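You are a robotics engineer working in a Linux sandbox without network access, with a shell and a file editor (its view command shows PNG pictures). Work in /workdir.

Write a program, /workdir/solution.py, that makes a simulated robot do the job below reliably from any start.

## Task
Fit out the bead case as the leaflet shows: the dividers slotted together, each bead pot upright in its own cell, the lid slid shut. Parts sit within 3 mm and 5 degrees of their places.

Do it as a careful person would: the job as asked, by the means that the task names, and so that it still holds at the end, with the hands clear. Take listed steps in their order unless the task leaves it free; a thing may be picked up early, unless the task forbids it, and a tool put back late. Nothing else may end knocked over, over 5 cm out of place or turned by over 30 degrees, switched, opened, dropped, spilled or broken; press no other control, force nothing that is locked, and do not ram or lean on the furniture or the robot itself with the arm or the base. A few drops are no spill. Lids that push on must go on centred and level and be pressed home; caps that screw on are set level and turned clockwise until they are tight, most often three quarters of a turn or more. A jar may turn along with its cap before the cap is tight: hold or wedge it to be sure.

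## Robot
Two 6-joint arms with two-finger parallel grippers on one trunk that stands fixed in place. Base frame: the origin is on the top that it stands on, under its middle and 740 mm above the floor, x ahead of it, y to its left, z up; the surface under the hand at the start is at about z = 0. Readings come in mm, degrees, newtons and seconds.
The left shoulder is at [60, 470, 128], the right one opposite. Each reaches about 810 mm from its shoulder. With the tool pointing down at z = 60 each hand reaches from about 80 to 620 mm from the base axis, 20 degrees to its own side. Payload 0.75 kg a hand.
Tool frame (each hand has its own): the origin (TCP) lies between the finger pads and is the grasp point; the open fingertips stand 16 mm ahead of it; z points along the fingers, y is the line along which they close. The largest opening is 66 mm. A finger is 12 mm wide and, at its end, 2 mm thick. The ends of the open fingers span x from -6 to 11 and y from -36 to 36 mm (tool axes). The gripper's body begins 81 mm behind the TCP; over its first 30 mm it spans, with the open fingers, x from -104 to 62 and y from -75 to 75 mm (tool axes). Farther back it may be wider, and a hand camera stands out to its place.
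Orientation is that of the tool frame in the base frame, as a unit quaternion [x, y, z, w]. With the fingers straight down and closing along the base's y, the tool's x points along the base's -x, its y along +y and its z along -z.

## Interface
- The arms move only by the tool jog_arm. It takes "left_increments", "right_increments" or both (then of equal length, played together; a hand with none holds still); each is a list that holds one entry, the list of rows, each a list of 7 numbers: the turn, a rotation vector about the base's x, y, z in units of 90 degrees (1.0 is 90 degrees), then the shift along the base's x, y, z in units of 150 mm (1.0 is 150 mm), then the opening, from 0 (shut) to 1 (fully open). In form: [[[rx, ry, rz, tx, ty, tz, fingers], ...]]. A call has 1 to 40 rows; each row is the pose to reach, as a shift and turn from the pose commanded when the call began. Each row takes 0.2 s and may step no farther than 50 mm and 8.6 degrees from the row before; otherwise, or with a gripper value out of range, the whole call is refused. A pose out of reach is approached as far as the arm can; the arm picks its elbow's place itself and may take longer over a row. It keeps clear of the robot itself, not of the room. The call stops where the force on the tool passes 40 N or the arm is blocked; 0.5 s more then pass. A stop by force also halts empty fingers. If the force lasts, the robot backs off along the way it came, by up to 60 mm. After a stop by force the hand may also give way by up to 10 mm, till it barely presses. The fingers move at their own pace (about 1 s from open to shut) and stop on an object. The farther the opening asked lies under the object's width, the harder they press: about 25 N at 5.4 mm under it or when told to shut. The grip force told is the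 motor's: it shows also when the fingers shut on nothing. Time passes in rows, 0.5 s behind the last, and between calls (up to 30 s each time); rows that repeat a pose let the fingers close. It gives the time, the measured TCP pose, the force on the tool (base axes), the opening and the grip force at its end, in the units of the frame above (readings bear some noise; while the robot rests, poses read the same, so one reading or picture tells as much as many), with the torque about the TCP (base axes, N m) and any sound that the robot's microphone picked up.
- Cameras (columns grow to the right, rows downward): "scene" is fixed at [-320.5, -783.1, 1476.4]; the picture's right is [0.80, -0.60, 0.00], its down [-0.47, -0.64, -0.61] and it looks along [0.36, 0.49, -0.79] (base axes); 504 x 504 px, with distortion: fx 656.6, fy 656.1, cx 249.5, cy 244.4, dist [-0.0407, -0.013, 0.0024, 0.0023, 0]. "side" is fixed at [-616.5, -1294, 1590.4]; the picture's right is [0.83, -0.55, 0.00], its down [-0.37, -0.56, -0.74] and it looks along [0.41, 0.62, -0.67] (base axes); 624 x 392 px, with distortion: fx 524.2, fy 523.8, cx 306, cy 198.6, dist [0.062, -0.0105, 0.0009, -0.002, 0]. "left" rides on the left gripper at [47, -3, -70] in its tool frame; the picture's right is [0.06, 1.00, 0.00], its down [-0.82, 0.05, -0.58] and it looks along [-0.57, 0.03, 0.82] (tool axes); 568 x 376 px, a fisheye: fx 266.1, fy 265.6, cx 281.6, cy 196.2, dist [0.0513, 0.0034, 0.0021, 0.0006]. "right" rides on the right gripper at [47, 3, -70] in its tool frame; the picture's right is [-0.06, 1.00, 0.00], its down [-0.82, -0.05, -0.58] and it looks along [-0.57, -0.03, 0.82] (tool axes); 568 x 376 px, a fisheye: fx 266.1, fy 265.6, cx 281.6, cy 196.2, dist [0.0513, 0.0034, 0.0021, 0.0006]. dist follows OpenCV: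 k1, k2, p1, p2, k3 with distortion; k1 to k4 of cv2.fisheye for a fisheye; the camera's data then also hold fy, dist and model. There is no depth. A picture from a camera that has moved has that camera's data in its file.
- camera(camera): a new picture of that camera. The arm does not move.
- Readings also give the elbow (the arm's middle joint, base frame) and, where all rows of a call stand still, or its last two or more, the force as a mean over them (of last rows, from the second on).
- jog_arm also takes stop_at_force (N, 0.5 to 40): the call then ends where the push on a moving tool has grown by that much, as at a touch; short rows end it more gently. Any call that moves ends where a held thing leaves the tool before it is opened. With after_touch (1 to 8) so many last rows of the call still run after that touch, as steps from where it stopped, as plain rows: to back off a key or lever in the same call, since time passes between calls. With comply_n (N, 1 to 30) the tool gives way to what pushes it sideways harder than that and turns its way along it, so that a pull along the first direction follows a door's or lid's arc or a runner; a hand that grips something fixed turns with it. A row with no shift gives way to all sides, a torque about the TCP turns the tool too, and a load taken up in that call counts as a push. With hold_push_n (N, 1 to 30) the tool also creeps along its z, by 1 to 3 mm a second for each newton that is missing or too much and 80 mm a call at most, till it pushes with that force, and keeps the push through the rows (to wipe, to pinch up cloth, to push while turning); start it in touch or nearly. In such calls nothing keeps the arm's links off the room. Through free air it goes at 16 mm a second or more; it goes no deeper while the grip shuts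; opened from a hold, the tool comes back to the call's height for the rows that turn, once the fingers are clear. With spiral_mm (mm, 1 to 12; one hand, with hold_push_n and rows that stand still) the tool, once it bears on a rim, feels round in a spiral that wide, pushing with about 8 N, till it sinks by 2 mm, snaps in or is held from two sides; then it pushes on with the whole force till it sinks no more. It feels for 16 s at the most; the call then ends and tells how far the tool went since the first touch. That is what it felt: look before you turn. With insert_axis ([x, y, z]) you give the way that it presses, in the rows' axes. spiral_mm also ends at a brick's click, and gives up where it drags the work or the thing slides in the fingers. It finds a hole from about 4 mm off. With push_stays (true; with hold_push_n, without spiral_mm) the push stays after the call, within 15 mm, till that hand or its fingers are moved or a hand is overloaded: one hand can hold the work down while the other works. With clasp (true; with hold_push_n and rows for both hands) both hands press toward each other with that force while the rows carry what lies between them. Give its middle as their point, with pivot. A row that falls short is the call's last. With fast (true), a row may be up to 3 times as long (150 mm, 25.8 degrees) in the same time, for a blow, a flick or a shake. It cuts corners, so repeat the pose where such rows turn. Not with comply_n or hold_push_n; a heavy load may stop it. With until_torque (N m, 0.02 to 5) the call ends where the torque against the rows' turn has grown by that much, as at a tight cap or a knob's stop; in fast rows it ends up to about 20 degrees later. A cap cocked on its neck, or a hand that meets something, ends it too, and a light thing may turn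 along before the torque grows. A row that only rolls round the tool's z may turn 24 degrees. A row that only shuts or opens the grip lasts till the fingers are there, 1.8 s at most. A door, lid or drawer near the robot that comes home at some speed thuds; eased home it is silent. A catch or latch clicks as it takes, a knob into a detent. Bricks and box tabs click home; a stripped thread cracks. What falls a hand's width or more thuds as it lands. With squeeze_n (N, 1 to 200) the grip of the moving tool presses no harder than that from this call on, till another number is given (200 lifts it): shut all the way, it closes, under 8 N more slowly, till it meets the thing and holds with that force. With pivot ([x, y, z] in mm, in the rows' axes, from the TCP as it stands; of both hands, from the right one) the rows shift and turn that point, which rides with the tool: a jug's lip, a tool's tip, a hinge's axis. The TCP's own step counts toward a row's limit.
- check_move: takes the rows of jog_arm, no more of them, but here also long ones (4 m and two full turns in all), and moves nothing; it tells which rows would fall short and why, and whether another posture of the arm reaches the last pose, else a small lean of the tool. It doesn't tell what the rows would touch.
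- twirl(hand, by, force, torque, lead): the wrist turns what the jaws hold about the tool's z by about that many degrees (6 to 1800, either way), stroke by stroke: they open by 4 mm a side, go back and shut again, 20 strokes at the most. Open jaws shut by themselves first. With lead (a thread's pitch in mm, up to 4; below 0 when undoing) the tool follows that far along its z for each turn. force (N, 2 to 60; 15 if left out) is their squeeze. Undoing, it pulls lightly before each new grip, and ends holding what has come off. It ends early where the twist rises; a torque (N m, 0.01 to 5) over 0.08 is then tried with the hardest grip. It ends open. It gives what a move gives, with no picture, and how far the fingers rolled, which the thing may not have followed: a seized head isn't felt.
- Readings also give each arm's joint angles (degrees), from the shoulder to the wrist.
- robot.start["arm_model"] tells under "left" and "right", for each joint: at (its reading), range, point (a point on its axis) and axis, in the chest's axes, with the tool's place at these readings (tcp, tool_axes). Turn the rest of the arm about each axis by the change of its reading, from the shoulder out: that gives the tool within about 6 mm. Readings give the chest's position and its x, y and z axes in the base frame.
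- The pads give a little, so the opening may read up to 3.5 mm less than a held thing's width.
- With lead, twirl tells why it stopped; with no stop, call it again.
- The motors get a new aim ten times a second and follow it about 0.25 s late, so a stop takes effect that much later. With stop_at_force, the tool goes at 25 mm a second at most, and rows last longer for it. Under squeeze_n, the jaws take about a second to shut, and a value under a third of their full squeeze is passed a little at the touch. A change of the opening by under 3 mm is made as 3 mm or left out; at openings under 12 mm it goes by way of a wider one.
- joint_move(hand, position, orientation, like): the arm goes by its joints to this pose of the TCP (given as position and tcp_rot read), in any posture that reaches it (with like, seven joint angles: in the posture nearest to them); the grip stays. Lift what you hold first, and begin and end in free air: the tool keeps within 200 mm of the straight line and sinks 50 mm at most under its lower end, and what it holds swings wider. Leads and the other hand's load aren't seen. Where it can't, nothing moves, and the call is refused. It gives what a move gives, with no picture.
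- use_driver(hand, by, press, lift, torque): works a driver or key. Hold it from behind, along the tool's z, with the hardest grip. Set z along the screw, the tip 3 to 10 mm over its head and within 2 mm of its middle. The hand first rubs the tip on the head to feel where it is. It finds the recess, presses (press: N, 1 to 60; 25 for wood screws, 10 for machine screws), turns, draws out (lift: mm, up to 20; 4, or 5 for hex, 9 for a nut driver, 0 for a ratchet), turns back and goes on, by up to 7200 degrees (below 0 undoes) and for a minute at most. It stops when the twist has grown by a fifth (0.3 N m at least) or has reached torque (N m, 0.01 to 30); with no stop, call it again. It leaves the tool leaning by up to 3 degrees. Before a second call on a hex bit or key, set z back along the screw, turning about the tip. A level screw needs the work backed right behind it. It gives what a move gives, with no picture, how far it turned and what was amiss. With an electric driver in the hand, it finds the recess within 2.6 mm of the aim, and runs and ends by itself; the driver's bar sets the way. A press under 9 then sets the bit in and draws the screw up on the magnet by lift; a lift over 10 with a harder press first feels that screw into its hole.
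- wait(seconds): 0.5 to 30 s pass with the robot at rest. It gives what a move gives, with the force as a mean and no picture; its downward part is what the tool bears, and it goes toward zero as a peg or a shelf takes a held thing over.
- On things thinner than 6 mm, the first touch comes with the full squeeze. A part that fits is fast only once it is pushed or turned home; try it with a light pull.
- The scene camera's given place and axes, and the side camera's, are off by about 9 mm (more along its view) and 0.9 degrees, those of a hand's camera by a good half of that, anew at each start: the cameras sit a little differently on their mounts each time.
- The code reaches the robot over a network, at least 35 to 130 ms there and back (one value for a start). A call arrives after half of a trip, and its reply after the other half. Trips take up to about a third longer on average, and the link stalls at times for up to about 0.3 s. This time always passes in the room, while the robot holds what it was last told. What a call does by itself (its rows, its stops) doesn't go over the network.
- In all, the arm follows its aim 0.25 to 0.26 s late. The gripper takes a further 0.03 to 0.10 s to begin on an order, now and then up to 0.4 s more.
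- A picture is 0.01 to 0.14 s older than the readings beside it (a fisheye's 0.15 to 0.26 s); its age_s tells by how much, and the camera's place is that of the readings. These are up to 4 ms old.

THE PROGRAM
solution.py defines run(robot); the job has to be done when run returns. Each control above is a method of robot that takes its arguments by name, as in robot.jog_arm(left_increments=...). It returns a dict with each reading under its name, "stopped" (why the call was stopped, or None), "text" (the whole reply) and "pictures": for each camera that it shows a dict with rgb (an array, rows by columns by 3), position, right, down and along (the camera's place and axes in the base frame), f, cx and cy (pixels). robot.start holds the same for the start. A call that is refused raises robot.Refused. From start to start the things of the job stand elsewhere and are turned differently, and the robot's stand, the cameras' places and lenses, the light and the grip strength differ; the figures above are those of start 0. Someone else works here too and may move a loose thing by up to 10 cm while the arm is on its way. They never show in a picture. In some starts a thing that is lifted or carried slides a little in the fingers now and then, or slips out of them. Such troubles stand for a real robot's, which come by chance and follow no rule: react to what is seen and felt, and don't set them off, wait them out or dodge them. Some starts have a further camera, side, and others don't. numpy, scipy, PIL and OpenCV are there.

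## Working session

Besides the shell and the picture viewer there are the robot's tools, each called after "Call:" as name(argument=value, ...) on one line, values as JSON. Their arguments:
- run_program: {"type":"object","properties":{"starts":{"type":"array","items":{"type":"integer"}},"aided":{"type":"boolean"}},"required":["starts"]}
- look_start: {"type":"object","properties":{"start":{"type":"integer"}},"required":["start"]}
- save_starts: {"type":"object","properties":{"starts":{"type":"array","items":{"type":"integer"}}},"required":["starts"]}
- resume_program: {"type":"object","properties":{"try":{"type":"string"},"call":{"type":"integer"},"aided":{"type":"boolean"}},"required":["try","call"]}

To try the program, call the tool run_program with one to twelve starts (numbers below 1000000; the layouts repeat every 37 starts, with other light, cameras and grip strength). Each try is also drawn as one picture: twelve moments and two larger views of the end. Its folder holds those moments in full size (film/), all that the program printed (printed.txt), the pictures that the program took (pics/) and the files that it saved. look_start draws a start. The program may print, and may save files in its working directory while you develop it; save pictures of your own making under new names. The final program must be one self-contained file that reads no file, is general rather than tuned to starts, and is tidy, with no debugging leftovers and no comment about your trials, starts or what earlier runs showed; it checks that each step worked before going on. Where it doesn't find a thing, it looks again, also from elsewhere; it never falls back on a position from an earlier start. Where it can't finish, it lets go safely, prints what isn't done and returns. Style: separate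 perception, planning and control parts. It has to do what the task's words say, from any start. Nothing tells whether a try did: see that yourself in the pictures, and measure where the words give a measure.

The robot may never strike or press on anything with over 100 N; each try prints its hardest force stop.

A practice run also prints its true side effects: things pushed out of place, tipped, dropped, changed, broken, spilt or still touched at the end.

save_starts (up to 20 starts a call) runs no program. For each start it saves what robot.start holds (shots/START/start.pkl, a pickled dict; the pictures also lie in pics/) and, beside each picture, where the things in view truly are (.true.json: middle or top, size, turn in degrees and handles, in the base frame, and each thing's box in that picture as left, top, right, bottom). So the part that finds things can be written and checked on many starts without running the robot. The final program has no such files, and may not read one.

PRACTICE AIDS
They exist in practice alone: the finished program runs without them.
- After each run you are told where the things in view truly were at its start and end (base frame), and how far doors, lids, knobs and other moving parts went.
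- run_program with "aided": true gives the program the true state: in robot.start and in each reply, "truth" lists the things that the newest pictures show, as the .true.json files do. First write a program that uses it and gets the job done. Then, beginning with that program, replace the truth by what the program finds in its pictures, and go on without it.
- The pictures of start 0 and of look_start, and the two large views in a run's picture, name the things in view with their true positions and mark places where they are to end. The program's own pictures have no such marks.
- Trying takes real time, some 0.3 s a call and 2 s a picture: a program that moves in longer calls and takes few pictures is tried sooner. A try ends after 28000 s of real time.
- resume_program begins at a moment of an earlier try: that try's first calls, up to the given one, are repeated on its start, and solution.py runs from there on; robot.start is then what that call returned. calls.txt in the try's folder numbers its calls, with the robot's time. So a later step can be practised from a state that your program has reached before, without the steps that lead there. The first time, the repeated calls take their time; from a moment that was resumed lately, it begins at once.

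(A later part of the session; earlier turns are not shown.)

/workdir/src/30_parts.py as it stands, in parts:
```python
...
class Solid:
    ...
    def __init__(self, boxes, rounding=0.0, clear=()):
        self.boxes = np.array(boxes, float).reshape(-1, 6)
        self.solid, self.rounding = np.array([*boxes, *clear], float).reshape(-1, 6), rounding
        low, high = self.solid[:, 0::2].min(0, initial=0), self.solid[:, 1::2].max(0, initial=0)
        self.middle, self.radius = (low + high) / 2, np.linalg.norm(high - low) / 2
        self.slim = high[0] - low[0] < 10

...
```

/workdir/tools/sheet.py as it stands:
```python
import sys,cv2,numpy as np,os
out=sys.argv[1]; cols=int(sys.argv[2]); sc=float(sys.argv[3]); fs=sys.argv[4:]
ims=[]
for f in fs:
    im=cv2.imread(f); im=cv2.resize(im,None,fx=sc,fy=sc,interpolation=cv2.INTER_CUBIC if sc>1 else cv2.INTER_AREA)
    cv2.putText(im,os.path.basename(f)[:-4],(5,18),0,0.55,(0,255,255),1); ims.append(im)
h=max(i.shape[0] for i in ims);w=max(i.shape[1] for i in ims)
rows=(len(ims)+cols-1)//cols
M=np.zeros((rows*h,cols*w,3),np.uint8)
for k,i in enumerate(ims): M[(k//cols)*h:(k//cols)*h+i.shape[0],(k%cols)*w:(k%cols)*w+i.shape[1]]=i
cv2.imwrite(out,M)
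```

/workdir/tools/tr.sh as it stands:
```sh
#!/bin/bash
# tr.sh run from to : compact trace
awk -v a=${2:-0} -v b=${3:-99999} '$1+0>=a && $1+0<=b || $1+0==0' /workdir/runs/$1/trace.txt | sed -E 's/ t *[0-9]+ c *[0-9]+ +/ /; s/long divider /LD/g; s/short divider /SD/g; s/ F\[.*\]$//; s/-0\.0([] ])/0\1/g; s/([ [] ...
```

Call:
run_program(starts=[0,2,3,4,9,13,16,25,27,34], aided=true)

```text
start 0: the program ran to its end; ended at 829 s after 330 calls; force stops 0; side effects: none; picture: runs/022_start0/film.png
truly, at the start (base frame, mm): long divider middle [367.0, -155.0, 26.0], turned -90.0 degrees; long divider middle [399.0, -155.0, 26.0], turned -90.0 degrees; short divider middle [431.0, -155.0, 26.0], turned -90.0 degrees; short divider middle [463.0, -155.0, 26.0], turned -90.0 degrees; red bead pot middle [340.0, 243.0, 32.0], turned 46.0 degrees; orange bead pot middle [134.0, 223.0, 20.0], turned 119.0 degrees; yellow bead pot middle [400.0, 345.0, 32.0], turned -151.0 degrees; green bead pot middle [244.0, 398.0, 32.0], turned 39.0 degrees; teal bead pot middle [305.0, 509.0, 18.0], turned -174.0 degrees; blue bead pot middle [181.0, 63.0, 32.0], turned -137.0 degrees; purple bead pot middle [443.0, 88.0, 32.0], turned 161.0 degrees; pink bead pot middle [436.0, 509.0, 18.0], turned -6.0 degrees; white bead pot middle [307.0, 377.0, 32.0], turned 73.0 degrees; sliding lid middle [257.0, -155.0, 31.0], turned -90.0 degrees; wooden bead case middle [305.0, 90.0, 41.0], turned -90.0 degrees; green project board middle [325.0, 60.0, 11.0], turned -90.0 degrees
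truly, at the end (base frame, mm): long divider middle [331.0, 92.0, 31.0], turned -90.0 degrees; long divider middle [279.0, 92.0, 31.0], turned -90.0 degrees; short divider middle [305.0, 121.0, 31.0], turned 0.0 degrees; short divider middle [465.0, 421.0, 26.0], turned 0.0 degrees; red bead pot middle [340.0, 243.0, 32.0], turned 46.0 degrees; orange bead pot middle [134.0, 223.0, 20.0], turned 119.0 degrees; yellow bead pot middle [400.0, 345.0, 32.0], turned -151.0 degrees; green bead pot middle [244.0, 398.0, 32.0], turned 39.0 degrees; teal bead pot middle [305.0, 509.0, 18.0], turned -174.0 degrees; blue bead pot middle [181.0, 63.0, 32.0], turned -137.0 degrees; purple bead pot middle [443.0, 88.0, 32.0], turned 161.0 degrees; pink bead pot middle [436.0, 509.0, 18.0], turned -6.0 degrees; white bead pot middle [307.0, 377.0, 32.0], turned 73.0 degrees; sliding lid middle [257.0, -155.0, 31.0], turned -90.0 degrees; wooden bead case middle [305.0, 92.0, 41.0], turned -90.0 degrees; brown tray middle [100.0, -655.0, 11.0], turned -90.0 degrees
Trying the short divider 2 again: the short divider 2 sits otherwise in the fingers than planned
Trying the short divider 2 again: the case does not show
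Trying the short divider 2 again: the case does not show
Trying the short divider 2 again: the case does not show
Trying the short divider 2 again: the case does not show
Trying the short divider 2 again: the case does not show
Trying the short divider 2 again: the case does not show
Trying the short divider 2 again: the case does not show
Trying the short divider 2 again: the case does not show
Giving up: the short divider 2 cannot be brought to its place
Not done: short divider 2, red pot, orange pot, yellow pot, green pot, teal pot, blue pot, purple pot, pink pot, white pot, lid
real 1250 cpu 240 calls 330

start 2: the program ran to its end; ended at 1600 s after 649 calls; force stops 0; side effects: none; picture: runs/022_start2/film.png
truly, at the start (base frame, mm): long divider middle [367.0, -255.0, 26.0], turned -90.0 degrees; long divider middle [399.0, -255.0, 26.0], turned -90.0 degrees; short divider middle [431.0, -255.0, 26.0], turned -90.0 degrees; short divider middle [463.0, -255.0, 26.0], turned -90.0 degrees; red bead pot middle [327.0, 177.0, 32.0], turned 144.0 degrees; orange bead pot middle [236.0, 314.0, 32.0], turned -84.0 degrees; yellow bead pot middle [385.0, 215.0, 32.0], turned -90.0 degrees; green bead pot middle [118.0, 313.0, 18.0], turned 89.0 degrees; teal bead pot middle [467.0, 401.0, 18.0], turned -2.0 degrees; blue bead pot middle [250.0, 192.0, 32.0], turned -95.0 degrees; purple bead pot middle [459.0, 34.0, 32.0], turned 77.0 degrees; pink bead pot middle [445.0, 197.0, 32.0], turned 25.0 degrees; white bead pot middle [452.0, 278.0, 32.0], turned -4.0 degrees; sliding lid middle [257.0, -255.0, 31.0], turned -90.0 degrees; wooden bead case middle [305.0, -10.0, 41.0], turned -90.0 degrees; green project board middle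 [325.0, -40.0, 11.0], turned -90.0 degrees
truly, at the end (base frame, mm): long divider middle [279.0, -10.0, 31.0], turned -90.0 degrees; long divider middle [331.0, -10.0, 31.0], turned -90.0 degrees; short divider middle [305.0, 20.0, 31.0], turned 180.0 degrees; short divider middle [305.0, -40.0, 31.0], turned 180.0 degrees; red bead pot middle [357.0, 50.0, 37.0], turned 55.0 degrees; orange bead pot middle [356.0, -10.0, 37.0], turned 142.0 degrees; yellow bead pot middle [358.0, -69.0, 37.0], turned -119.0 degrees; green bead pot middle [304.0, 50.0, 37.0], turned -41.0 degrees; teal bead pot middle [306.0, -10.0, 37.0], turned -19.0 degrees; blue bead pot middle [305.0, -70.0, 37.0], turned -110.0 degrees; purple bead pot middle [253.0, 49.0, 37.0], turned -117.0 degrees; pink bead pot middle [254.0, -10.0, 37.0], turned 41.0 degrees; white bead pot middle [252.0, -70.0, 37.0], turned -4.0 degrees; sliding lid middle [257.0, -255.0, 31.0], turned -90.0 degrees; wooden bead case middle [305.0, -10.0, 41.0], turned -90.0 degrees; green project board middle [325.0, -40.0, 11.0], turned -90.0 degrees
Trying the long divider 2 again: the long divider 2 has caught on something
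Trying the long divider 2 again: the case does not show
Trying the long divider 2 again: the case does not show
Trying the long divider 2 again: the case does not show
Trying the long divider 2 again: the case does not show
Trying the long divider 2 again: the case does not show
Trying the long divider 2 again: the case does not show
Traceback (most recent call last):
  File "solution.py", line 2195, in run
    job._start=robot.start; job.run()
                            ~~~~~~~^^
  File "solution.py", line 2071, in run
    self.fit(thing)
    ~~~~~~~~^^^^^^^
  File "solution.py", line 2187, in fit
    return _fit(job,thing,*a,**k)
  File "solution.py", line 1874, in fit
    self.move(thing)
    ~~~~~~~~~^^^^^^^
  File "solution.py", line 1888, in move
    move = self.plan(thing)
  File "solution.py", line 1859, in plan
    waystations += [self.planner.stands[thing][0]] * (thing.shape.slim and thing.carrier is not None)
                   ~~~~~~~~~~~~~~~~~~~~~~~~~~~~~~~~^~~~~~~~~~~~~~~~~~~~~~~~~~~~~~~~~~~~~~~~~~~~~~~~~~
TypeError: can't multiply sequence by non-int of type 'numpy.bool'

real 1961 cpu 449 calls 649

start 3: the program ran to its end; ended at 1239 s after 520 calls; force stops 0; side effects: none; picture: runs/022_start3/film.png
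truly, at the start (base frame, mm): long divider middle [367.0, -255.0, 26.0], turned -90.0 degrees; long divider middle [399.0, -255.0, 26.0], turned -90.0 degrees; short divider middle [431.0, -255.0, 26.0], turned -90.0 degrees; short divider middle [463.0, -255.0, 26.0], turned -90.0 degrees; red bead pot middle [366.0, 155.0, 32.0], turned -155.0 degrees; orange bead pot middle [167.0, 303.0, 32.0], turned -164.0 degrees; yellow bead pot middle [432.0, 348.0, 32.0], turned 68.0 degrees; green bead pot middle [275.0, 352.0, 32.0], turned 36.0 degrees; teal bead pot middle [362.0, 335.0, 32.0], turned 35.0 degrees; blue bead pot middle [205.0, 401.0, 18.0], turned 176.0 degrees; purple bead pot middle [449.0, -43.0, 32.0], turned 25.0 degrees; pink bead pot middle [477.0, 243.0, 32.0], turned 132.0 degrees; white bead pot middle [281.0, 249.0, 32.0], turned -54.0 degrees; sliding lid middle [257.0, -255.0, 31.0], turned -90.0 degrees; wooden bead case middle [305.0, -10.0, 41.0], turned -90.0 degrees; green project board middle [325.0, -40.0, 11.0], turned -90.0 degrees
truly, at the end (base frame, mm): long divider middle [279.0, -10.0, 31.0], turned -90.0 degrees; long divider middle [331.0, -10.0, 31.0], turned -90.0 degrees; short divider middle [306.0, 20.0, 31.0], turned -180.0 degrees; short divider middle [305.0, -40.0, 31.0], turned -180.0 degrees; red bead pot middle [357.0, 49.0, 37.0], turned 100.0 degrees; orange bead pot middle [358.0, -10.0, 37.0], turned -119.0 degrees; yellow bead pot middle [358.0, -71.0, 37.0], turned 68.0 degrees; green bead pot middle [305.0, 50.0, 37.0], turned -24.0 degrees; teal bead pot middle [305.0, -10.0, 37.0], turned 35.0 degrees; blue bead pot middle [305.0, -71.0, 37.0], turned 118.0 degrees; purple bead pot middle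 [253.0, 50.0, 37.0], turned 70.0 degrees; pink bead pot middle [254.0, -11.0, 37.0], turned 151.0 degrees; white bead pot middle [254.0, -70.0, 37.0], turned -10.0 degrees; sliding lid middle [257.0, -255.0, 31.0], turned -90.0 degrees; wooden bead case middle [305.0, -10.0, 41.0], turned -90.0 degrees; green project board middle [325.0, -40.0, 11.0], turned -90.0 degrees
Trying the blue pot again: the blue pot is not in the fingers
Traceback (most recent call last):
  File "solution.py", line 2195, in run
    job._start=robot.start; job.run()
                            ~~~~~~~^^
  File "solution.py", line 2071, in run
    self.fit(thing)
    ~~~~~~~~^^^^^^^
  File "solution.py", line 2187, in fit
    return _fit(job,thing,*a,**k)
  File "solution.py", line 1874, in fit
    self.move(thing)
    ~~~~~~~~~^^^^^^^
  File "solution.py", line 1888, in move
    move = self.plan(thing)
  File "solution.py", line 1859, in plan
    waystations += [self.planner.stands[thing][0]] * (thing.shape.slim and thing.carrier is not None)
                   ~~~~~~~~~~~~~~~~~~~~~~~~~~~~~~~~^~~~~~~~~~~~~~~~~~~~~~~~~~~~~~~~~~~~~~~~~~~~~~~~~~
TypeError: can't multiply sequence by non-int of type 'numpy.bool'

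real 1577 cpu 283 calls 520

start 4: the program ran to its end; ended at 1114 s after 367 calls; force stops 0; side effects: none; picture: runs/022_start4/film.png
truly, at the start (base frame, mm): long divider middle [367.0, -255.0, 26.0], turned -90.0 degrees; long divider middle [399.0, -255.0, 26.0], turned -90.0 degrees; short divider middle [431.0, -255.0, 26.0], turned -90.0 degrees; short divider middle [463.0, -255.0, 26.0], turned -90.0 degrees; red bead pot middle [439.0, -5.0, 32.0], turned -32.0 degrees; orange bead pot middle [138.0, 199.0, 20.0], turned 81.0 degrees; yellow bead pot middle [530.0, 210.0, 18.0], turned -88.0 degrees; green bead pot middle [193.0, 254.0, 32.0], turned -168.0 degrees; teal bead pot middle [433.0, 201.0, 32.0], turned 16.0 degrees; blue bead pot middle [121.0, -17.0, 18.0], turned 95.0 degrees; purple bead pot middle [372.0, 132.0, 32.0], turned -22.0 degrees; pink bead pot middle [377.0, 402.0, 18.0], turned -2.0 degrees; white bead pot middle [360.0, 213.0, 32.0], turned -131.0 degrees; sliding lid middle [257.0, -255.0, 31.0], turned -90.0 degrees; wooden bead case middle [305.0, -10.0, 41.0], turned -90.0 degrees; green project board middle [325.0, -40.0, 11.0], turned -90.0 degrees
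truly, at the end (base frame, mm): long divider middle [279.0, -10.0, 31.0], turned -90.0 degrees; long divider middle [331.0, -10.0, 31.0], turned -90.0 degrees; short divider middle [305.0, 20.0, 31.0], turned 180.0 degrees; short divider middle [305.0, -40.0, 31.0], turned 180.0 degrees; red bead pot middle [357.0, 50.0, 37.0], turned -32.0 degrees; orange bead pot middle [357.0, -9.0, 37.0], turned 141.0 degrees; yellow bead pot middle [598.0, 209.0, 18.0], turned -95.0 degrees; green bead pot middle [193.0, 254.0, 32.0], turned -168.0 degrees; teal bead pot middle [433.0, 201.0, 32.0], turned 16.0 degrees; blue bead pot middle [121.0, -17.0, 18.0], turned 95.0 degrees; purple bead pot middle [372.0, 132.0, 32.0], turned -22.0 degrees; pink bead pot middle [377.0, 402.0, 18.0], turned -2.0 degrees; white bead pot middle [360.0, 213.0, 32.0], turned -131.0 degrees; sliding lid middle [257.0, -255.0, 31.0], turned -90.0 degrees
Trying the yellow pot again: something has been moved
Trying the yellow pot again: no hand can bring the yellow pot to its place
Trying the yellow pot again: no hand can bring the yellow pot to its place
Trying the yellow pot again: no hand can bring the yellow pot to its place
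Trying the yellow pot again: no hand can bring the yellow pot to its place
Trying the yellow pot again: no hand can bring the yellow pot to its place
Trying the yellow pot again: no hand can bring the yellow pot to its place
Trying the yellow pot again: no hand can bring the yellow pot to its place
Trying the yellow pot again: no hand can bring the yellow pot to its place
Trying the yellow pot again: no hand can bring the yellow pot to its place
Giving up: the yellow pot cannot be brought to its place
Not done: orange pot, yellow pot, green pot, teal pot, blue pot, purple pot, pink pot, white pot, lid
real 1368 cpu 267 calls 367

start 9: the program ran to its end; ended at 990 s after 386 calls; force stops 0; side effects: none; picture: runs/022_start9/film.png
truly, at the start (base frame, mm): long divider middle [367.0, -255.0, 26.0], turned -90.0 degrees; long divider middle [399.0, -255.0, 26.0], turned -90.0 degrees; short divider middle [431.0, -255.0, 26.0], turned -90.0 degrees; short divider middle [463.0, -255.0, 26.0], turned -90.0 degrees; red bead pot middle [432.0, -90.0, 32.0], turned -177.0 degrees; orange bead pot middle [177.0, 400.0, 18.0], turned 4.0 degrees; yellow bead pot middle [332.0, 340.0, 32.0], turned -113.0 degrees; green bead pot middle [118.0, -123.0, 18.0], turned -87.0 degrees; teal bead pot middle [334.0, 231.0, 32.0], turned -35.0 degrees; blue bead pot middle [240.0, 294.0, 32.0], turned 118.0 degrees; purple bead pot middle [428.0, 72.0, 32.0], turned 178.0 degrees; pink bead pot middle [443.0, 251.0, 32.0], turned -126.0 degrees; white bead pot middle [452.0, 342.0, 32.0], turned -90.0 degrees; sliding lid middle [257.0, -255.0, 31.0], turned -90.0 degrees; wooden bead case middle [305.0, -10.0, 41.0], turned -90.0 degrees;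 green project board middle [325.0, -40.0, 11.0], turned -90.0 degrees
truly, at the end (base frame, mm): long divider middle [279.0, -11.0, 31.0], turned -90.0 degrees; long divider middle [331.0, -11.0, 31.0], turned -90.0 degrees; short divider middle [305.0, 20.0, 31.0], turned -180.0 degrees; short divider middle [306.0, -40.0, 31.0], turned -180.0 degrees; red bead pot middle [357.0, 49.0, 37.0], turned -160.0 degrees; orange bead pot middle [177.0, 400.0, 18.0], turned 4.0 degrees; yellow bead pot middle [332.0, 340.0, 32.0], turned -114.0 degrees; green bead pot middle [118.0, -123.0, 18.0], turned -87.0 degrees; teal bead pot middle [334.0, 231.0, 32.0], turned -35.0 degrees; blue bead pot middle [240.0, 294.0, 32.0], turned 117.0 degrees; purple bead pot middle [428.0, 72.0, 32.0], turned 178.0 degrees; pink bead pot middle [443.0, 251.0, 32.0], turned -126.0 degrees; white bead pot middle [452.0, 342.0, 32.0], turned -90.0 degrees; sliding lid middle [257.0, -255.0, 31.0], turned -90.0 degrees
Trying the orange pot again: no hand can bring the orange pot to its place
Trying the orange pot again: no hand can bring the orange pot to its place
Trying the orange pot again: no hand can bring the orange pot to its place
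Trying the orange pot again: no hand can bring the orange pot to its place
Trying the orange pot again: no hand can bring the orange pot to its place
Trying the orange pot again: no hand can bring the orange pot to its place
Trying the orange pot again: no hand can bring the orange pot to its place
Trying the orange pot again: no hand can bring the orange pot to its place
Trying the orange pot again: no hand can bring the orange pot to its place
Trying the orange pot again: no hand can bring the orange pot to its place
Giving up: the orange pot cannot be brought to its place
Not done: orange pot, yellow pot, green pot, teal pot, blue pot, purple pot, pink pot, white pot, lid
real 1240 cpu 225 calls 386

start 13: the program ran to its end; ended at 1341 s after 520 calls; force stops 0; side effects: none; picture: runs/022_start13/film.png
truly, at the start (base frame, mm): long divider middle [367.0, -255.0, 26.0], turned -90.0 degrees; long divider middle [399.0, -255.0, 26.0], turned -90.0 degrees; short divider middle [431.0, -255.0, 26.0], turned -90.0 degrees; short divider middle [463.0, -255.0, 26.0], turned -90.0 degrees; red bead pot middle [446.0, -53.0, 32.0], turned -61.0 degrees; orange bead pot middle [136.0, 186.0, 20.0], turned -17.0 degrees; yellow bead pot middle [303.0, 211.0, 32.0], turned 16.0 degrees; green bead pot middle [124.0, -96.0, 18.0], turned 93.0 degrees; teal bead pot middle [376.0, 352.0, 32.0], turned 119.0 degrees; blue bead pot middle [117.0, 123.0, 18.0], turned -91.0 degrees; purple bead pot middle [456.0, -117.0, 32.0], turned -174.0 degrees; pink bead pot middle [389.0, 288.0, 32.0], turned 142.0 degrees; white bead pot middle [469.0, 249.0, 32.0], turned 131.0 degrees; sliding lid middle [257.0, -255.0, 31.0], turned -90.0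 degrees; wooden bead case middle [305.0, -10.0, 41.0], turned -90.0 degrees; green project board middle [325.0, -40.0, 11.0], turned -90.0 degrees
truly, at the end (base frame, mm): long divider middle [280.0, -9.0, 31.0], turned -90.0 degrees; long divider middle [332.0, -9.0, 31.0], turned -90.0 degrees; short divider middle [306.0, -39.0, 31.0], turned -180.0 degrees; short divider middle [306.0, 21.0, 31.0], turned -180.0 degrees; red bead pot middle [359.0, 51.0, 37.0], turned -76.0 degrees; orange bead pot middle [360.0, -10.0, 37.0], turned 41.0 degrees; yellow bead pot middle [358.0, -70.0, 37.0], turned -150.0 degrees; green bead pot middle [305.0, 50.0, 37.0], turned -18.0 degrees; teal bead pot middle [306.0, -10.0, 37.0], turned 89.0 degrees; blue bead pot middle [306.0, -70.0, 37.0], turned -11.0 degrees; purple bead pot middle [254.0, 51.0, 37.0], turned -158.0 degrees; pink bead pot middle [254.0, -10.0, 37.0], turned 156.0 degrees; white bead pot middle [255.0, -69.0, 37.0], turned 145.0 degrees; sliding lid middle [257.0, -255.0, 31.0], turned -90.0 degrees; wooden bead case middle [305.0, -9.0, 41.0], turned -90.0 degrees; green project board middle [325.0, -40.0, 11.0], turned -90.0 degrees
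Trying the short divider 1 again: the short divider 1 does not show in the fingers
Trying the short divider 2 again: the short divider 2 does not show in the fingers
Trying the green pot again: the green pot does not show in the fingers
Trying the blue pot again: the case does not show where it was
Trying the blue pot again: the case does not show
Trying the blue pot again: the case does not show
Trying the blue pot again: the case does not show
Trying the blue pot again: the case does not show
Trying the blue pot again: the case does not show
Trying the blue pot again: the case does not show
Trying the blue pot again: the case does not show
Trying the pink pot again: the pink pot has caught on something
Traceback (most recent call last):
  File "solution.py", line 2195, in run
    job._start=robot.start; job.run()
                            ~~~~~~~^^
  File "solution.py", line 2071, in run
    self.fit(thing)
    ~~~~~~~~^^^^^^^
  File "solution.py", line 2187, in fit
    return _fit(job,thing,*a,**k)
  File "solution.py", line 1874, in fit
    self.move(thing)
    ~~~~~~~~~^^^^^^^
  File "solution.py", line 1888, in move
    move = self.plan(thing)
  File "solution.py", line 1859, in plan
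    waystations += [self.planner.stands[thing][0]] * (thing.shape.slim and thing.carrier is not None)
                   ~~~~~~~~~~~~~~~~~~~~~~~~~~~~~~~~^~~~~~~~~~~~~~~~~~~~~~~~~~~~~~~~~~~~~~~~~~~~~~~~~~
TypeError: can't multiply sequence by non-int of type 'numpy.bool'

real 1858 cpu 439 calls 520

start 16: the program ran to its end; ended at 1626 s after 672 calls; force stops 0; side effects: none; picture: runs/022_start16/film.png
truly, at the start (base frame, mm): long divider middle [367.0, -155.0, 26.0], turned -90.0 degrees; long divider middle [399.0, -155.0, 26.0], turned -90.0 degrees; short divider middle [431.0, -155.0, 26.0], turned -90.0 degrees; short divider middle [463.0, -155.0, 26.0], turned -90.0 degrees; red bead pot middle [464.0, 104.0, 32.0], turned -76.0 degrees; orange bead pot middle [130.0, 164.0, 18.0], turned 88.0 degrees; yellow bead pot middle [312.0, 400.0, 32.0], turned 156.0 degrees; green bead pot middle [236.0, 383.0, 32.0], turned 133.0 degrees; teal bead pot middle [291.0, 502.0, 18.0], turned 179.0 degrees; blue bead pot middle [142.0, 231.0, 20.0], turned 41.0 degrees; purple bead pot middle [455.0, 224.0, 32.0], turned -46.0 degrees; pink bead pot middle [528.0, 356.0, 18.0], turned 93.0 degrees; white bead pot middle [413.0, 422.0, 32.0], turned -2.0 degrees; sliding lid middle [257.0, -155.0, 31.0], turned -90.0 degrees; wooden bead case middle [305.0, 90.0, 41.0], turned -90.0 degrees; green project board middle [325.0, 60.0, 11.0], turned -90.0 degrees
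truly, at the end (base frame, mm): long divider middle [280.0, 92.0, 31.0], turned -90.0 degrees; long divider middle [332.0, 92.0, 31.0], turned 90.0 degrees; short divider middle [305.0, 121.0, 31.0], turned 0.0 degrees; short divider middle [306.0, 62.0, 31.0], turned 0.0 degrees; red bead pot middle [358.0, 151.0, 37.0], turned 88.0 degrees; orange bead pot middle [358.0, 92.0, 37.0], turned 19.0 degrees; yellow bead pot middle [358.0, 32.0, 37.0], turned 156.0 degrees; green bead pot middle [306.0, 151.0, 37.0], turned 88.0 degrees; teal bead pot middle [305.0, 92.0, 37.0], turned -65.0 degrees; blue bead pot middle [306.0, 30.0, 37.0], turned 56.0 degrees; purple bead pot middle [254.0, 151.0, 37.0], turned -32.0 degrees; pink bead pot middle [255.0, 91.0, 37.0], turned -161.0 degrees; white bead pot middle [254.0, 32.0, 37.0], turned -2.0 degrees; sliding lid middle [257.0, -155.0, 31.0], turned -90.0 degrees; wooden bead case middle [306.0, 92.0, 41.0], turned -90.0 degrees; green project board middle [325.0, 60.0, 11.0], turned -90.0 degrees
Trying the short divider 1 again: the short divider 1 does not show in the fingers
Trying the red pot again: the red pot is not in the fingers
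Traceback (most recent call last):
  File "solution.py", line 2195, in run
    job._start=robot.start; job.run()
                            ~~~~~~~^^
  File "solution.py", line 2071, in run
    self.fit(thing)
    ~~~~~~~~^^^^^^^
  File "solution.py", line 2187, in fit
    return _fit(job,thing,*a,**k)
  File "solution.py", line 1874, in fit
    self.move(thing)
    ~~~~~~~~~^^^^^^^
  File "solution.py", line 1888, in move
    move = self.plan(thing)
  File "solution.py", line 1859, in plan
    waystations += [self.planner.stands[thing][0]] * (thing.shape.slim and thing.carrier is not None)
                   ~~~~~~~~~~~~~~~~~~~~~~~~~~~~~~~~^~~~~~~~~~~~~~~~~~~~~~~~~~~~~~~~~~~~~~~~~~~~~~~~~~
TypeError: can't multiply sequence by non-int of type 'numpy.bool'

real 1857 cpu 382 calls 672

start 25: the program ran to its end; ended at 1464 s after 584 calls; force stops 0; side effects: none; picture: runs/022_start25/film.png
truly, at the start (base frame, mm): long divider middle [367.0, -255.0, 26.0], turned -90.0 degrees; long divider middle [399.0, -255.0, 26.0], turned -90.0 degrees; short divider middle [431.0, -255.0, 26.0], turned -90.0 degrees; short divider middle [463.0, -255.0, 26.0], turned -90.0 degrees; red bead pot middle [274.0, 132.0, 32.0], turned -143.0 degrees; orange bead pot middle [184.0, 280.0, 32.0], turned 93.0 degrees; yellow bead pot middle [295.0, 335.0, 32.0], turned 20.0 degrees; green bead pot middle [182.0, 106.0, 32.0], turned -126.0 degrees; teal bead pot middle [372.0, 327.0, 32.0], turned 83.0 degrees; blue bead pot middle [185.0, 408.0, 18.0], turned 177.0 degrees; purple bead pot middle [438.0, 28.0, 32.0], turned 59.0 degrees; pink bead pot middle [477.0, 298.0, 32.0], turned 110.0 degrees; white bead pot middle [389.0, 205.0, 32.0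], turned -107.0 degrees; sliding lid middle [257.0, -255.0, 31.0], turned -90.0 degrees; wooden bead case middle [305.0, -10.0, 41.0], turned -90.0 degrees; green project board middle [325.0, -40.0, 11.0], turned -90.0 degrees
truly, at the end (base frame, mm): long divider middle [280.0, -10.0, 31.0], turned -90.0 degrees; long divider middle [332.0, -10.0, 31.0], turned -90.0 degrees; short divider middle [306.0, 21.0, 31.0], turned 180.0 degrees; short divider middle [306.0, -39.0, 31.0], turned 180.0 degrees; red bead pot middle [358.0, 50.0, 37.0], turned 142.0 degrees; orange bead pot middle [358.0, -9.0, 37.0], turned 139.0 degrees; yellow bead pot middle [359.0, -71.0, 37.0], turned -159.0 degrees; green bead pot middle [306.0, 50.0, 37.0], turned -141.0 degrees; teal bead pot middle [306.0, -10.0, 37.0], turned 84.0 degrees; blue bead pot middle [185.0, 408.0, 18.0], turned 177.0 degrees; purple bead pot middle [438.0, 28.0, 32.0], turned 59.0 degrees; pink bead pot middle [477.0, 298.0, 32.0], turned 110.0 degrees; white bead pot middle [389.0, 205.0, 32.0], turned -107.0 degrees; sliding lid middle [257.0, -255.0, 31.0], turned -90.0 degrees
Trying the short divider 2 again: the short divider 2 sits otherwise in the fingers than planned
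Trying the red pot again: the red pot has caught on something
Trying the blue pot again: no hand can bring the blue pot to its place
Trying the blue pot again: no hand can bring the blue pot to its place
Trying the blue pot again: no hand can bring the blue pot to its place
Trying the blue pot again: no hand can bring the blue pot to its place
Trying the blue pot again: no hand can bring the blue pot to its place
Trying the blue pot again: no hand can bring the blue pot to its place
Trying the blue pot again: no hand can bring the blue pot to its place
Trying the blue pot again: no hand can bring the blue pot to its place
Trying the blue pot again: no hand can bring the blue pot to its place
Trying the blue pot again: no hand can bring the blue pot to its place
Giving up: the blue pot cannot be brought to its place
Not done: yellow pot, blue pot, purple pot, pink pot, white pot, lid
real 1761 cpu 386 calls 584

start 27: the program ran to its end; ended at 1572 s after 517 calls; force stops 0; side effects: none; picture: runs/022_start27/film.png
truly, at the start (base frame, mm): long divider middle [367.0, -155.0, 26.0], turned -90.0 degrees; long divider middle [399.0, -155.0, 26.0], turned -90.0 degrees; short divider middle [431.0, -155.0, 26.0], turned -90.0 degrees; short divider middle [463.0, -155.0, 26.0], turned -90.0 degrees; red bead pot middle [467.0, 164.0, 32.0], turned -179.0 degrees; orange bead pot middle [188.0, 409.0, 32.0], turned 35.0 degrees; yellow bead pot middle [460.0, 370.0, 32.0], turned 81.0 degrees; green bead pot middle [244.0, 226.0, 32.0], turned -134.0 degrees; teal bead pot middle [373.0, 500.0, 18.0], turned -3.0 degrees; blue bead pot middle [130.0, 51.0, 18.0], turned 90.0 degrees; purple bead pot middle [462.0, 32.0, 32.0],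 turned -39.0 degrees; pink bead pot middle [296.0, 443.0, 32.0], turned -150.0 degrees; white bead pot middle [280.0, 293.0, 32.0], turned -2.0 degrees; sliding lid middle [257.0, -155.0, 31.0], turned -90.0 degrees; wooden bead case middle [305.0, 90.0, 41.0], turned -90.0 degrees; green project board middle [325.0, 60.0, 11.0], turned -90.0 degrees
truly, at the end (base frame, mm): long divider middle [279.0, 90.0, 31.0], turned -90.0 degrees; long divider middle [331.0, 90.0, 31.0], turned -90.0 degrees; short divider middle [431.0, -155.0, 26.0], turned -90.0 degrees; short divider middle [305.0, 61.0, 31.0], turned 0.0 degrees; red bead pot middle [467.0, 164.0, 32.0], turned -179.0 degrees; orange bead pot middle [188.0, 409.0, 32.0], turned 35.0 degrees; yellow bead pot middle [460.0, 370.0, 32.0], turned 81.0 degrees; green bead pot middle [244.0, 226.0, 32.0], turned -134.0 degrees; teal bead pot middle [373.0, 500.0, 18.0], turned -3.0 degrees; blue bead pot middle [130.0, 51.0, 18.0], turned 90.0 degrees; purple bead pot middle [462.0, 32.0, 32.0], turned -39.0 degrees; pink bead pot middle [296.0, 443.0, 32.0], turned -150.0 degrees; white bead pot middle [280.0, 293.0, 32.0], turned -2.0 degrees; sliding lid middle [257.0, -155.0, 31.0], turned -90.0 degrees; wooden bead case middle [305.0, 90.0, 41.0], turned -90.0 degrees; brown tray middle [100.0, -655.0, 11.0], turned -90.0 degrees
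Trying the short divider 1 again: the right arm has no free way
Trying the short divider 1 again: something has been moved
Trying the short divider 1 again: the short divider 1 is not in the fingers
Trying the short divider 1 again: the short divider 1 is not in the fingers
Trying the short divider 1 again: the short divider 1 is not in the fingers
Trying the short divider 1 again: not found: short divider 1
Trying the short divider 1 again: the short divider 1 is not in the fingers
Trying the short divider 1 again: the short divider 1 is not in the fingers
Trying the short divider 1 again: not found: short divider 1
Giving up: the short divider 1 cannot be brought to its place
Not done: short divider 1, short divider 2, red pot, orange pot, yellow pot, green pot, teal pot, blue pot, purple pot, pink pot, white pot, lid
real 1466 cpu 248 calls 517

start 34: the program ran to its end; ended at 972 s after 646 calls; force stops 0; side effects: none; picture: runs/022_start34/film.png
truly, at the start (base frame, mm): long divider middle [367.0, -205.0, 26.0], turned -90.0 degrees; long divider middle [399.0, -205.0, 26.0], turned -90.0 degrees; short divider middle [431.0, -205.0, 26.0], turned -90.0 degrees; short divider middle [463.0, -205.0, 26.0], turned -90.0 degrees; red bead pot middle [437.0, 164.0, 32.0], turned 170.0 degrees; orange bead pot middle [214.0, 452.0, 18.0], turned -3.0 degrees; yellow bead pot middle [295.0, 264.0, 32.0], turned -9.0 degrees; green bead pot middle [177.0, 73.0, 32.0], turned 177.0 degrees; teal bead pot middle [313.0, 450.0, 18.0], turned 179.0 degrees; blue bead pot middle [215.0, 340.0, 32.0], turned 89.0 degrees; purple bead pot middle [433.0, -53.0, 32.0], turned 127.0 degrees; pink bead pot middle [442.0, 366.0, 32.0],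 turned 64.0 degrees; white bead pot middle [529.0, 300.0, 18.0], turned -87.0 degrees; sliding lid middle [257.0, -205.0, 31.0], turned -90.0 degrees; wooden bead case middle [305.0, 40.0, 41.0], turned -90.0 degrees; green project board middle [325.0, 10.0, 11.0], turned -90.0 degrees
truly, at the end (base frame, mm): long divider middle [280.0, 42.0, 31.0], turned -90.0 degrees; long divider middle [332.0, 42.0, 31.0], turned -90.0 degrees; short divider middle [306.0, 72.0, 31.0], turned 0.0 degrees; short divider middle [307.0, 12.0, 31.0], turned -180.0 degrees; red bead pot middle [357.0, 102.0, 37.0], turned 65.0 degrees; orange bead pot middle [214.0, 452.0, 18.0], turned -3.0 degrees; yellow bead pot middle [295.0, 264.0, 32.0], turned -9.0 degrees; green bead pot middle [177.0, 73.0, 32.0], turned 177.0 degrees; teal bead pot middle [313.0, 450.0, 18.0], turned 179.0 degrees; blue bead pot middle [215.0, 340.0, 32.0], turned 89.0 degrees; purple bead pot middle [433.0, -53.0, 32.0], turned 127.0 degrees; pink bead pot middle [442.0, 366.0, 32.0], turned 64.0 degrees; white bead pot middle [529.0, 300.0, 18.0], turned -87.0 degrees; sliding lid middle [257.0, -205.0, 31.0], turned -90.0 degrees; brown tray middle [100.0, -705.0, 11.0], turned -90.0 degrees
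Trying the orange pot again: no hand can bring the orange pot to its place
Trying the orange pot again: no hand can bring the orange pot to its place
Trying the orange pot again: no hand can bring the orange pot to its place
Trying the orange pot again: no hand can bring the orange pot to its place
Trying the orange pot again: no hand can bring the orange pot to its place
Trying the orange pot again: no hand can bring the orange pot to its place
Trying the orange pot again: no hand can bring the orange pot to its place
Trying the orange pot again: no hand can bring the orange pot to its place
Trying the orange pot again: no hand can bring the orange pot to its place
Trying the orange pot again: no hand can bring the orange pot to its place
Giving up: the orange pot cannot be brought to its place
Not done: red pot, orange pot, yellow pot, green pot, teal pot, blue pot, purple pot, pink pot, white pot, lid
real 1243 cpu 201 calls 646
```

```bash
cd /workdir && ls runs/022_start0 | grep -v "^[mv][0-9]\|state_" ; sed -i 's/self.slim = high\[0\] - low\[0\] < 10/self.slim = bool(high[0] - low[0] < 10)/' src/30_parts.py; ctx(){ L=$(grep -n "$2" runs/$1/trace.txt | head -1 | cut -d: -f1); tools/tr.sh $1 | sed -n "$((L-$3)),$((L+$4))p"; echo; }; ctx 022_start0 PRINT 5 9; ctx 022_start2 PRINT 6 8; ctx 022_start13 "PRINT.*blue" 5 8
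```

```text
calls.txt
film
film.png
log.pkl
pics
printed.txt
solution.py
trace.txt
318 fingers 0 -> 3.2
319 slide l to[305 67 111] miss[0.8 0.6] gap3.2
320 travel l at[312 67 112] q[59 26 76 -2 77 55] gap3.2
321 travel r at[188 -71 146] q[80 -4 118 -29 38 106] gap65.8
324 see SD2 0.44 r0.37,l0.52,r0.44,l0.53,r0.43,l0.52 [5.2 -30.0 86.2] rot[-1.2 -0.3 0] TRUE[6 -30 88] yaw90 tilt0
324 PRINT Trying the SD2 again: the SD2 sits otherwise in the fingers than planned
324 PRINT Trying the SD2 again: the case does not show
324 PRINT Trying the SD2 again: the case does not show
324 PRINT Trying the SD2 again: the case does not show
324 PRINT Trying the SD2 again: the case does not show
324 PRINT Trying the SD2 again: the case does not show
324 PRINT Trying the SD2 again: the case does not show
324 PRINT Trying the SD2 again: the case does not show
324 PRINT Trying the SD2 again: the case does not show
324 PRINT Giving up: the SD2 cannot be brought to its place

126 slide r to[277 -3 97] miss[1.0 2.1] gap2.9
127 slide r to[277 -3 97] miss[1.3 -0.8] gap2.9
128 slide r to[277 -3 97] miss[1.0 2.5] gap2.9
129 slide r to[277 -3 97] miss[1.0 2.3] gap2.9
130 slide r to[277 -3 88] miss[1.0 1.3] gap2.9
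132 see LD2 0.73 l0.11,r0.47,l0.82,r0.61 [-25.5 0.3 59.8] rot[7.5 -0.3 -0.1] TRUE[-25 1 60] yaw0 tilt8
132 PRINT Trying the LD2 again: the LD2 has caught on something
133 slide r to[278 -3 127] miss[0.7 0.6] gap2.9
133 PRINT Trying the LD2 again: the case does not show
133 PRINT Trying the LD2 again: the case does not show
133 PRINT Trying the LD2 again: the case does not show
133 PRINT Trying the LD2 again: the case does not show
133 PRINT Trying the LD2 again: the case does not show
133 PRINT Trying the LD2 again: the case does not show
134 travel l at[402 106 119] q[37 51 35 28 114 -140] gap65.9

406 slide l to[308 -60 90] miss[1.4 -1.5] gap34.2
407 slide l to[308 -60 90] miss[1.2 -1.0] gap34.2
408 slide l to[308 -60 90] miss[0.9 -0.5] gap34.2
409 slide l to[308 -60 67] miss[2.2 -0.3] gap34.2
410 see case 0.47 l0.47,l0.49,l0.48 [0 -19.0 29.9 -0.1] TRUE[305 -9 41] yaw0
410 PRINT Trying the blue pot again: the case does not show where it was
411 slide l to[310 -60 130] miss[0.3 -1.3] gap34.2
411 PRINT Trying the blue pot again: the case does not show
411 PRINT Trying the blue pot again: the case does not show
411 PRINT Trying the blue pot again: the case does not show
411 PRINT Trying the blue pot again: the case does not show
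411 PRINT Trying the blue pot again: the case does not show
411 PRINT Trying the blue pot again: the case does not show
411 PRINT Trying the blue pot again: the case does not show
```

```bash
cd /workdir && L=$(grep -n "FIT short divider 1" runs/022_start27/trace.txt | head -1 | cut -d: -f1); grep adopt runs/022_start27/trace.txt | head -8 | cut -c17-; tools/tr.sh 022_start27 | tail -n +$L | grep -v " slide " | head -50
```

```text
  adopt case 0.74 3 
  adopt board 0.70 3 [19.0 -30.0 0.0] rot[-0.0 -0.0 -0.1]
  adopt long divider 1 0.80 8 [93.5 -245.0 14.1] rot[-0.0 0.0 -0.1]
  adopt long divider 2 0.71 8 [61.8 -244.9 14.1] rot[-0.0 0.0 0.0]
  adopt short divider 1 0.47 8 [157.4 -244.5 14.2] rot[-0.0 -0.0 -0.1]
  adopt short divider 2 0.44 8 [125.4 -243.7 14.1] rot[-0.0 -0.0 -0.1]
  adopt lid 0.61 8 [-48.1 -244.2 8.3] rot[-0.1 0.0 0.2]
  adopt red pot 0.72 27 [160.6 73.3 19.5] ax[-0.0 0.0]
143 === FIT SD1
143 ROUTE SD1 right grip[-0.00 -0.21 -0.98] take(c0.14 gap24 room6.0) to[310 61 31] lean0 leave(c0.29 gap15 room8.9)
144 travel l at[335 431 281] q[8 -16 97 0 99 8] gap65.9
145 travel r at[466 -146 112] q[43 43 47 -12 99 -48] gap23.8
146 see SD1 0.66 r0.66,r0.70 [156.7 -243.7 14.8] rot[-0.1 -0.1 0.1] 
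148 see SD1 0.50 r0.50,r0.55 [156.6 -243.7 14.8] rot[-0.1 -0.1 0.1] 
151 fingers 0 -> 2.7
153 travel r at[305 61 112] q[70 51 32 -14 93 -111] gap2.7
155 travel l at[403 159 174] q[34 33 57 20 107 -148] gap65.9
158 see SD1 0.41 l0.40,r0.43,l0.41,r0.44,l0.41,r0.44 [3.2 -30.6 83.7] rot[0.4 -0.3 0] TRUE[3 -30 84] yaw90 tilt1
161 see SD1 0.39 l0.38,r0.42,l0.38,r0.42,l0.38,r0.42 [1.5 -31.4 75.1] rot[0.1 0 -0.1] TRUE[1 -31 75] yaw90 tilt0
166 see SD1 0.35 l0.33,r0.36,l0.33,r0.36,l0.34,r0.36 [-0.4 -30.8 64.3] rot[0.2 0 -0.3] TRUE[-1 -30 64] yaw90 tilt0
170 see SD1 0.31 l0.30,r0.32,l0.30,r0.32,l0.30,r0.32 [0.3 -28.8 55.3] rot[0 0.0 0] TRUE[0 -28 55] yaw90 tilt0
177 see SD1 0.31 l0.32,r0.29,l0.32,r0.29,l0.31,r0.31 [-0.3 -28.8 50.3] rot[0.1 -0.4 0] TRUE[0 -28 50] yaw90 tilt0
181 see SD1 0.31 l0.34,r0.26,l0.34,r0.28,l0.34,r0.26 [-0.5 -30.5 40.7] rot[0.1 0 -0.1] TRUE[-1 -30 41] yaw90 tilt0
185 see SD1 0.34 l0.40,r0.30,l0.45,r0.32,l0.45,r0.33 [-0.2 -29.8 19.0] rot[0.3 -0.1 0] TRUE[0 -29 19] yaw90 tilt0
186 fingers 15 -> 14.8
189 see SD1 0.30 l0.27,r0.33,l0.29,r0.19 [-0.8 -29.9 18.6] rot[-0.1 0.3 0.1] TRUE[0 -29 19] yaw90 tilt0
189 ROUTE SD1 left grip[0.00 0.00 -1.00] take(c0.04 gap24 room14.1) to[309 122 31] lean0 leave(c0.04 gap15 room13.6)
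189 PRINT Trying the SD1 again: the right arm has no free way
191 travel r at[334 -430 278] q[8 -16 97 -0 99 8] gap65.9
193 travel l at[308 99 136] q[60 2 113 -15 36 149] gap65.9
194 see SD1 0.36 l0.36,l0.37 [-0.6 -29.9 18.7] rot[-0.1 0.3 0.1] TRUE[0 -29 19] yaw90 tilt0
194 ROUTE SD1 left grip[0.00 0.00 -1.00] take(c0.04 gap24 room13.9) to[309 122 31] lean0 leave(c0.04 gap15 room13.6)
195 travel l at[311 62 111] q[59 27 75 -3 80 55] gap23.4
196 see SD1 0.29 l0.29,l0.29 [-0.5 -30.0 18.7] rot[-0.1 0.3 0.1] TRUE[0 -29 19] yaw90 tilt0
198 see case 0.61 l0.61,l0.61 [0 -20.1 29.9 -0.2] TRUE[305 90 41] yaw0
198 see SD1 0.28 l0.28,l0.28 [-0.5 -30.0 18.7] rot[-0.1 0.3 0] TRUE[0 -29 19] yaw90 tilt0
198 PRINT Trying the SD1 again: something has been moved
200 travel l at[376 35 137] q[53 38 50 3 91 -99] gap65.9
203 travel l at[303 49 199] q[60 15 77 -1 74 143] gap65.9
206 travel l at[377 97 182] q[59 15 83 -26 69 -114] gap65.9
209 travel l at[157 176 202] q[72 -20 118 -2 66 77] gap65.9
210 adopt SD1 0.00 8 None
211 travel l at[333 431 278] q[8 -16 97 -0 99 8] gap65.9
212 travel r at[477 -241 211] q[41 30 54 -30 105 -58] gap65.9
214 travel r at[180 -301 227] q[37 -20 114 17 103 62] gap65.9
217 travel r at[373 -139 235] q[54 25 55 -18 107 -138] gap65.9
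220 travel r at[333 -429 279] q[8 -16 97 0 99 8] gap65.9
221 travel l at[183 64 217] q[62 22 67 24 107 37] gap65.9
223 travel l at[395 183 256] q[41 -1 90 0 66 125] gap65.9
225 travel l at[285 212 229] q[38 -12 106 20 76 119] gap65.9
227 travel l at[379 244 224] q[31 23 62 10 120 4] gap65.9
229 travel l at[479 439 221] q[-3 9 83 15 86 52] gap65.9
231 travel l at[226 503 240] q[5 -21 113 -15 114 -77] gap65.9
232 adopt SD1 0.40 8 [178.6 -149.3 13.5] rot[0.1 0.1 -0.2]
232 ROUTE SD1 right grip[-0.00 -0.21 -0.98] take(c0.17 gap24 room13.7) to[309 61 31] lean0 leave(c0.30 gap15 room8.9)
233 travel l at[336 430 279] q[8 -15 97 0 99 8] gap65.9
234 travel r at[488 -62 110] q[42 49 36 6 88 132] gap24.6
235 see SD1 0.46 r0.46,r0.46 [178.6 -149.3 13.5] rot[0.1 0.1 0] 
```

```bash
cd /workdir && rm -f view/a.png && python3 tools/sheet.py view/a.png 2 0.6 runs/022_start27/v169.jpg runs/022_start27/v170.jpg runs/022_start27/v194.jpg runs/022_start27/v198.jpg runs/022_start27/v235.jpg runs/022_start27/v146.jpg
```

```text
(no output)
```

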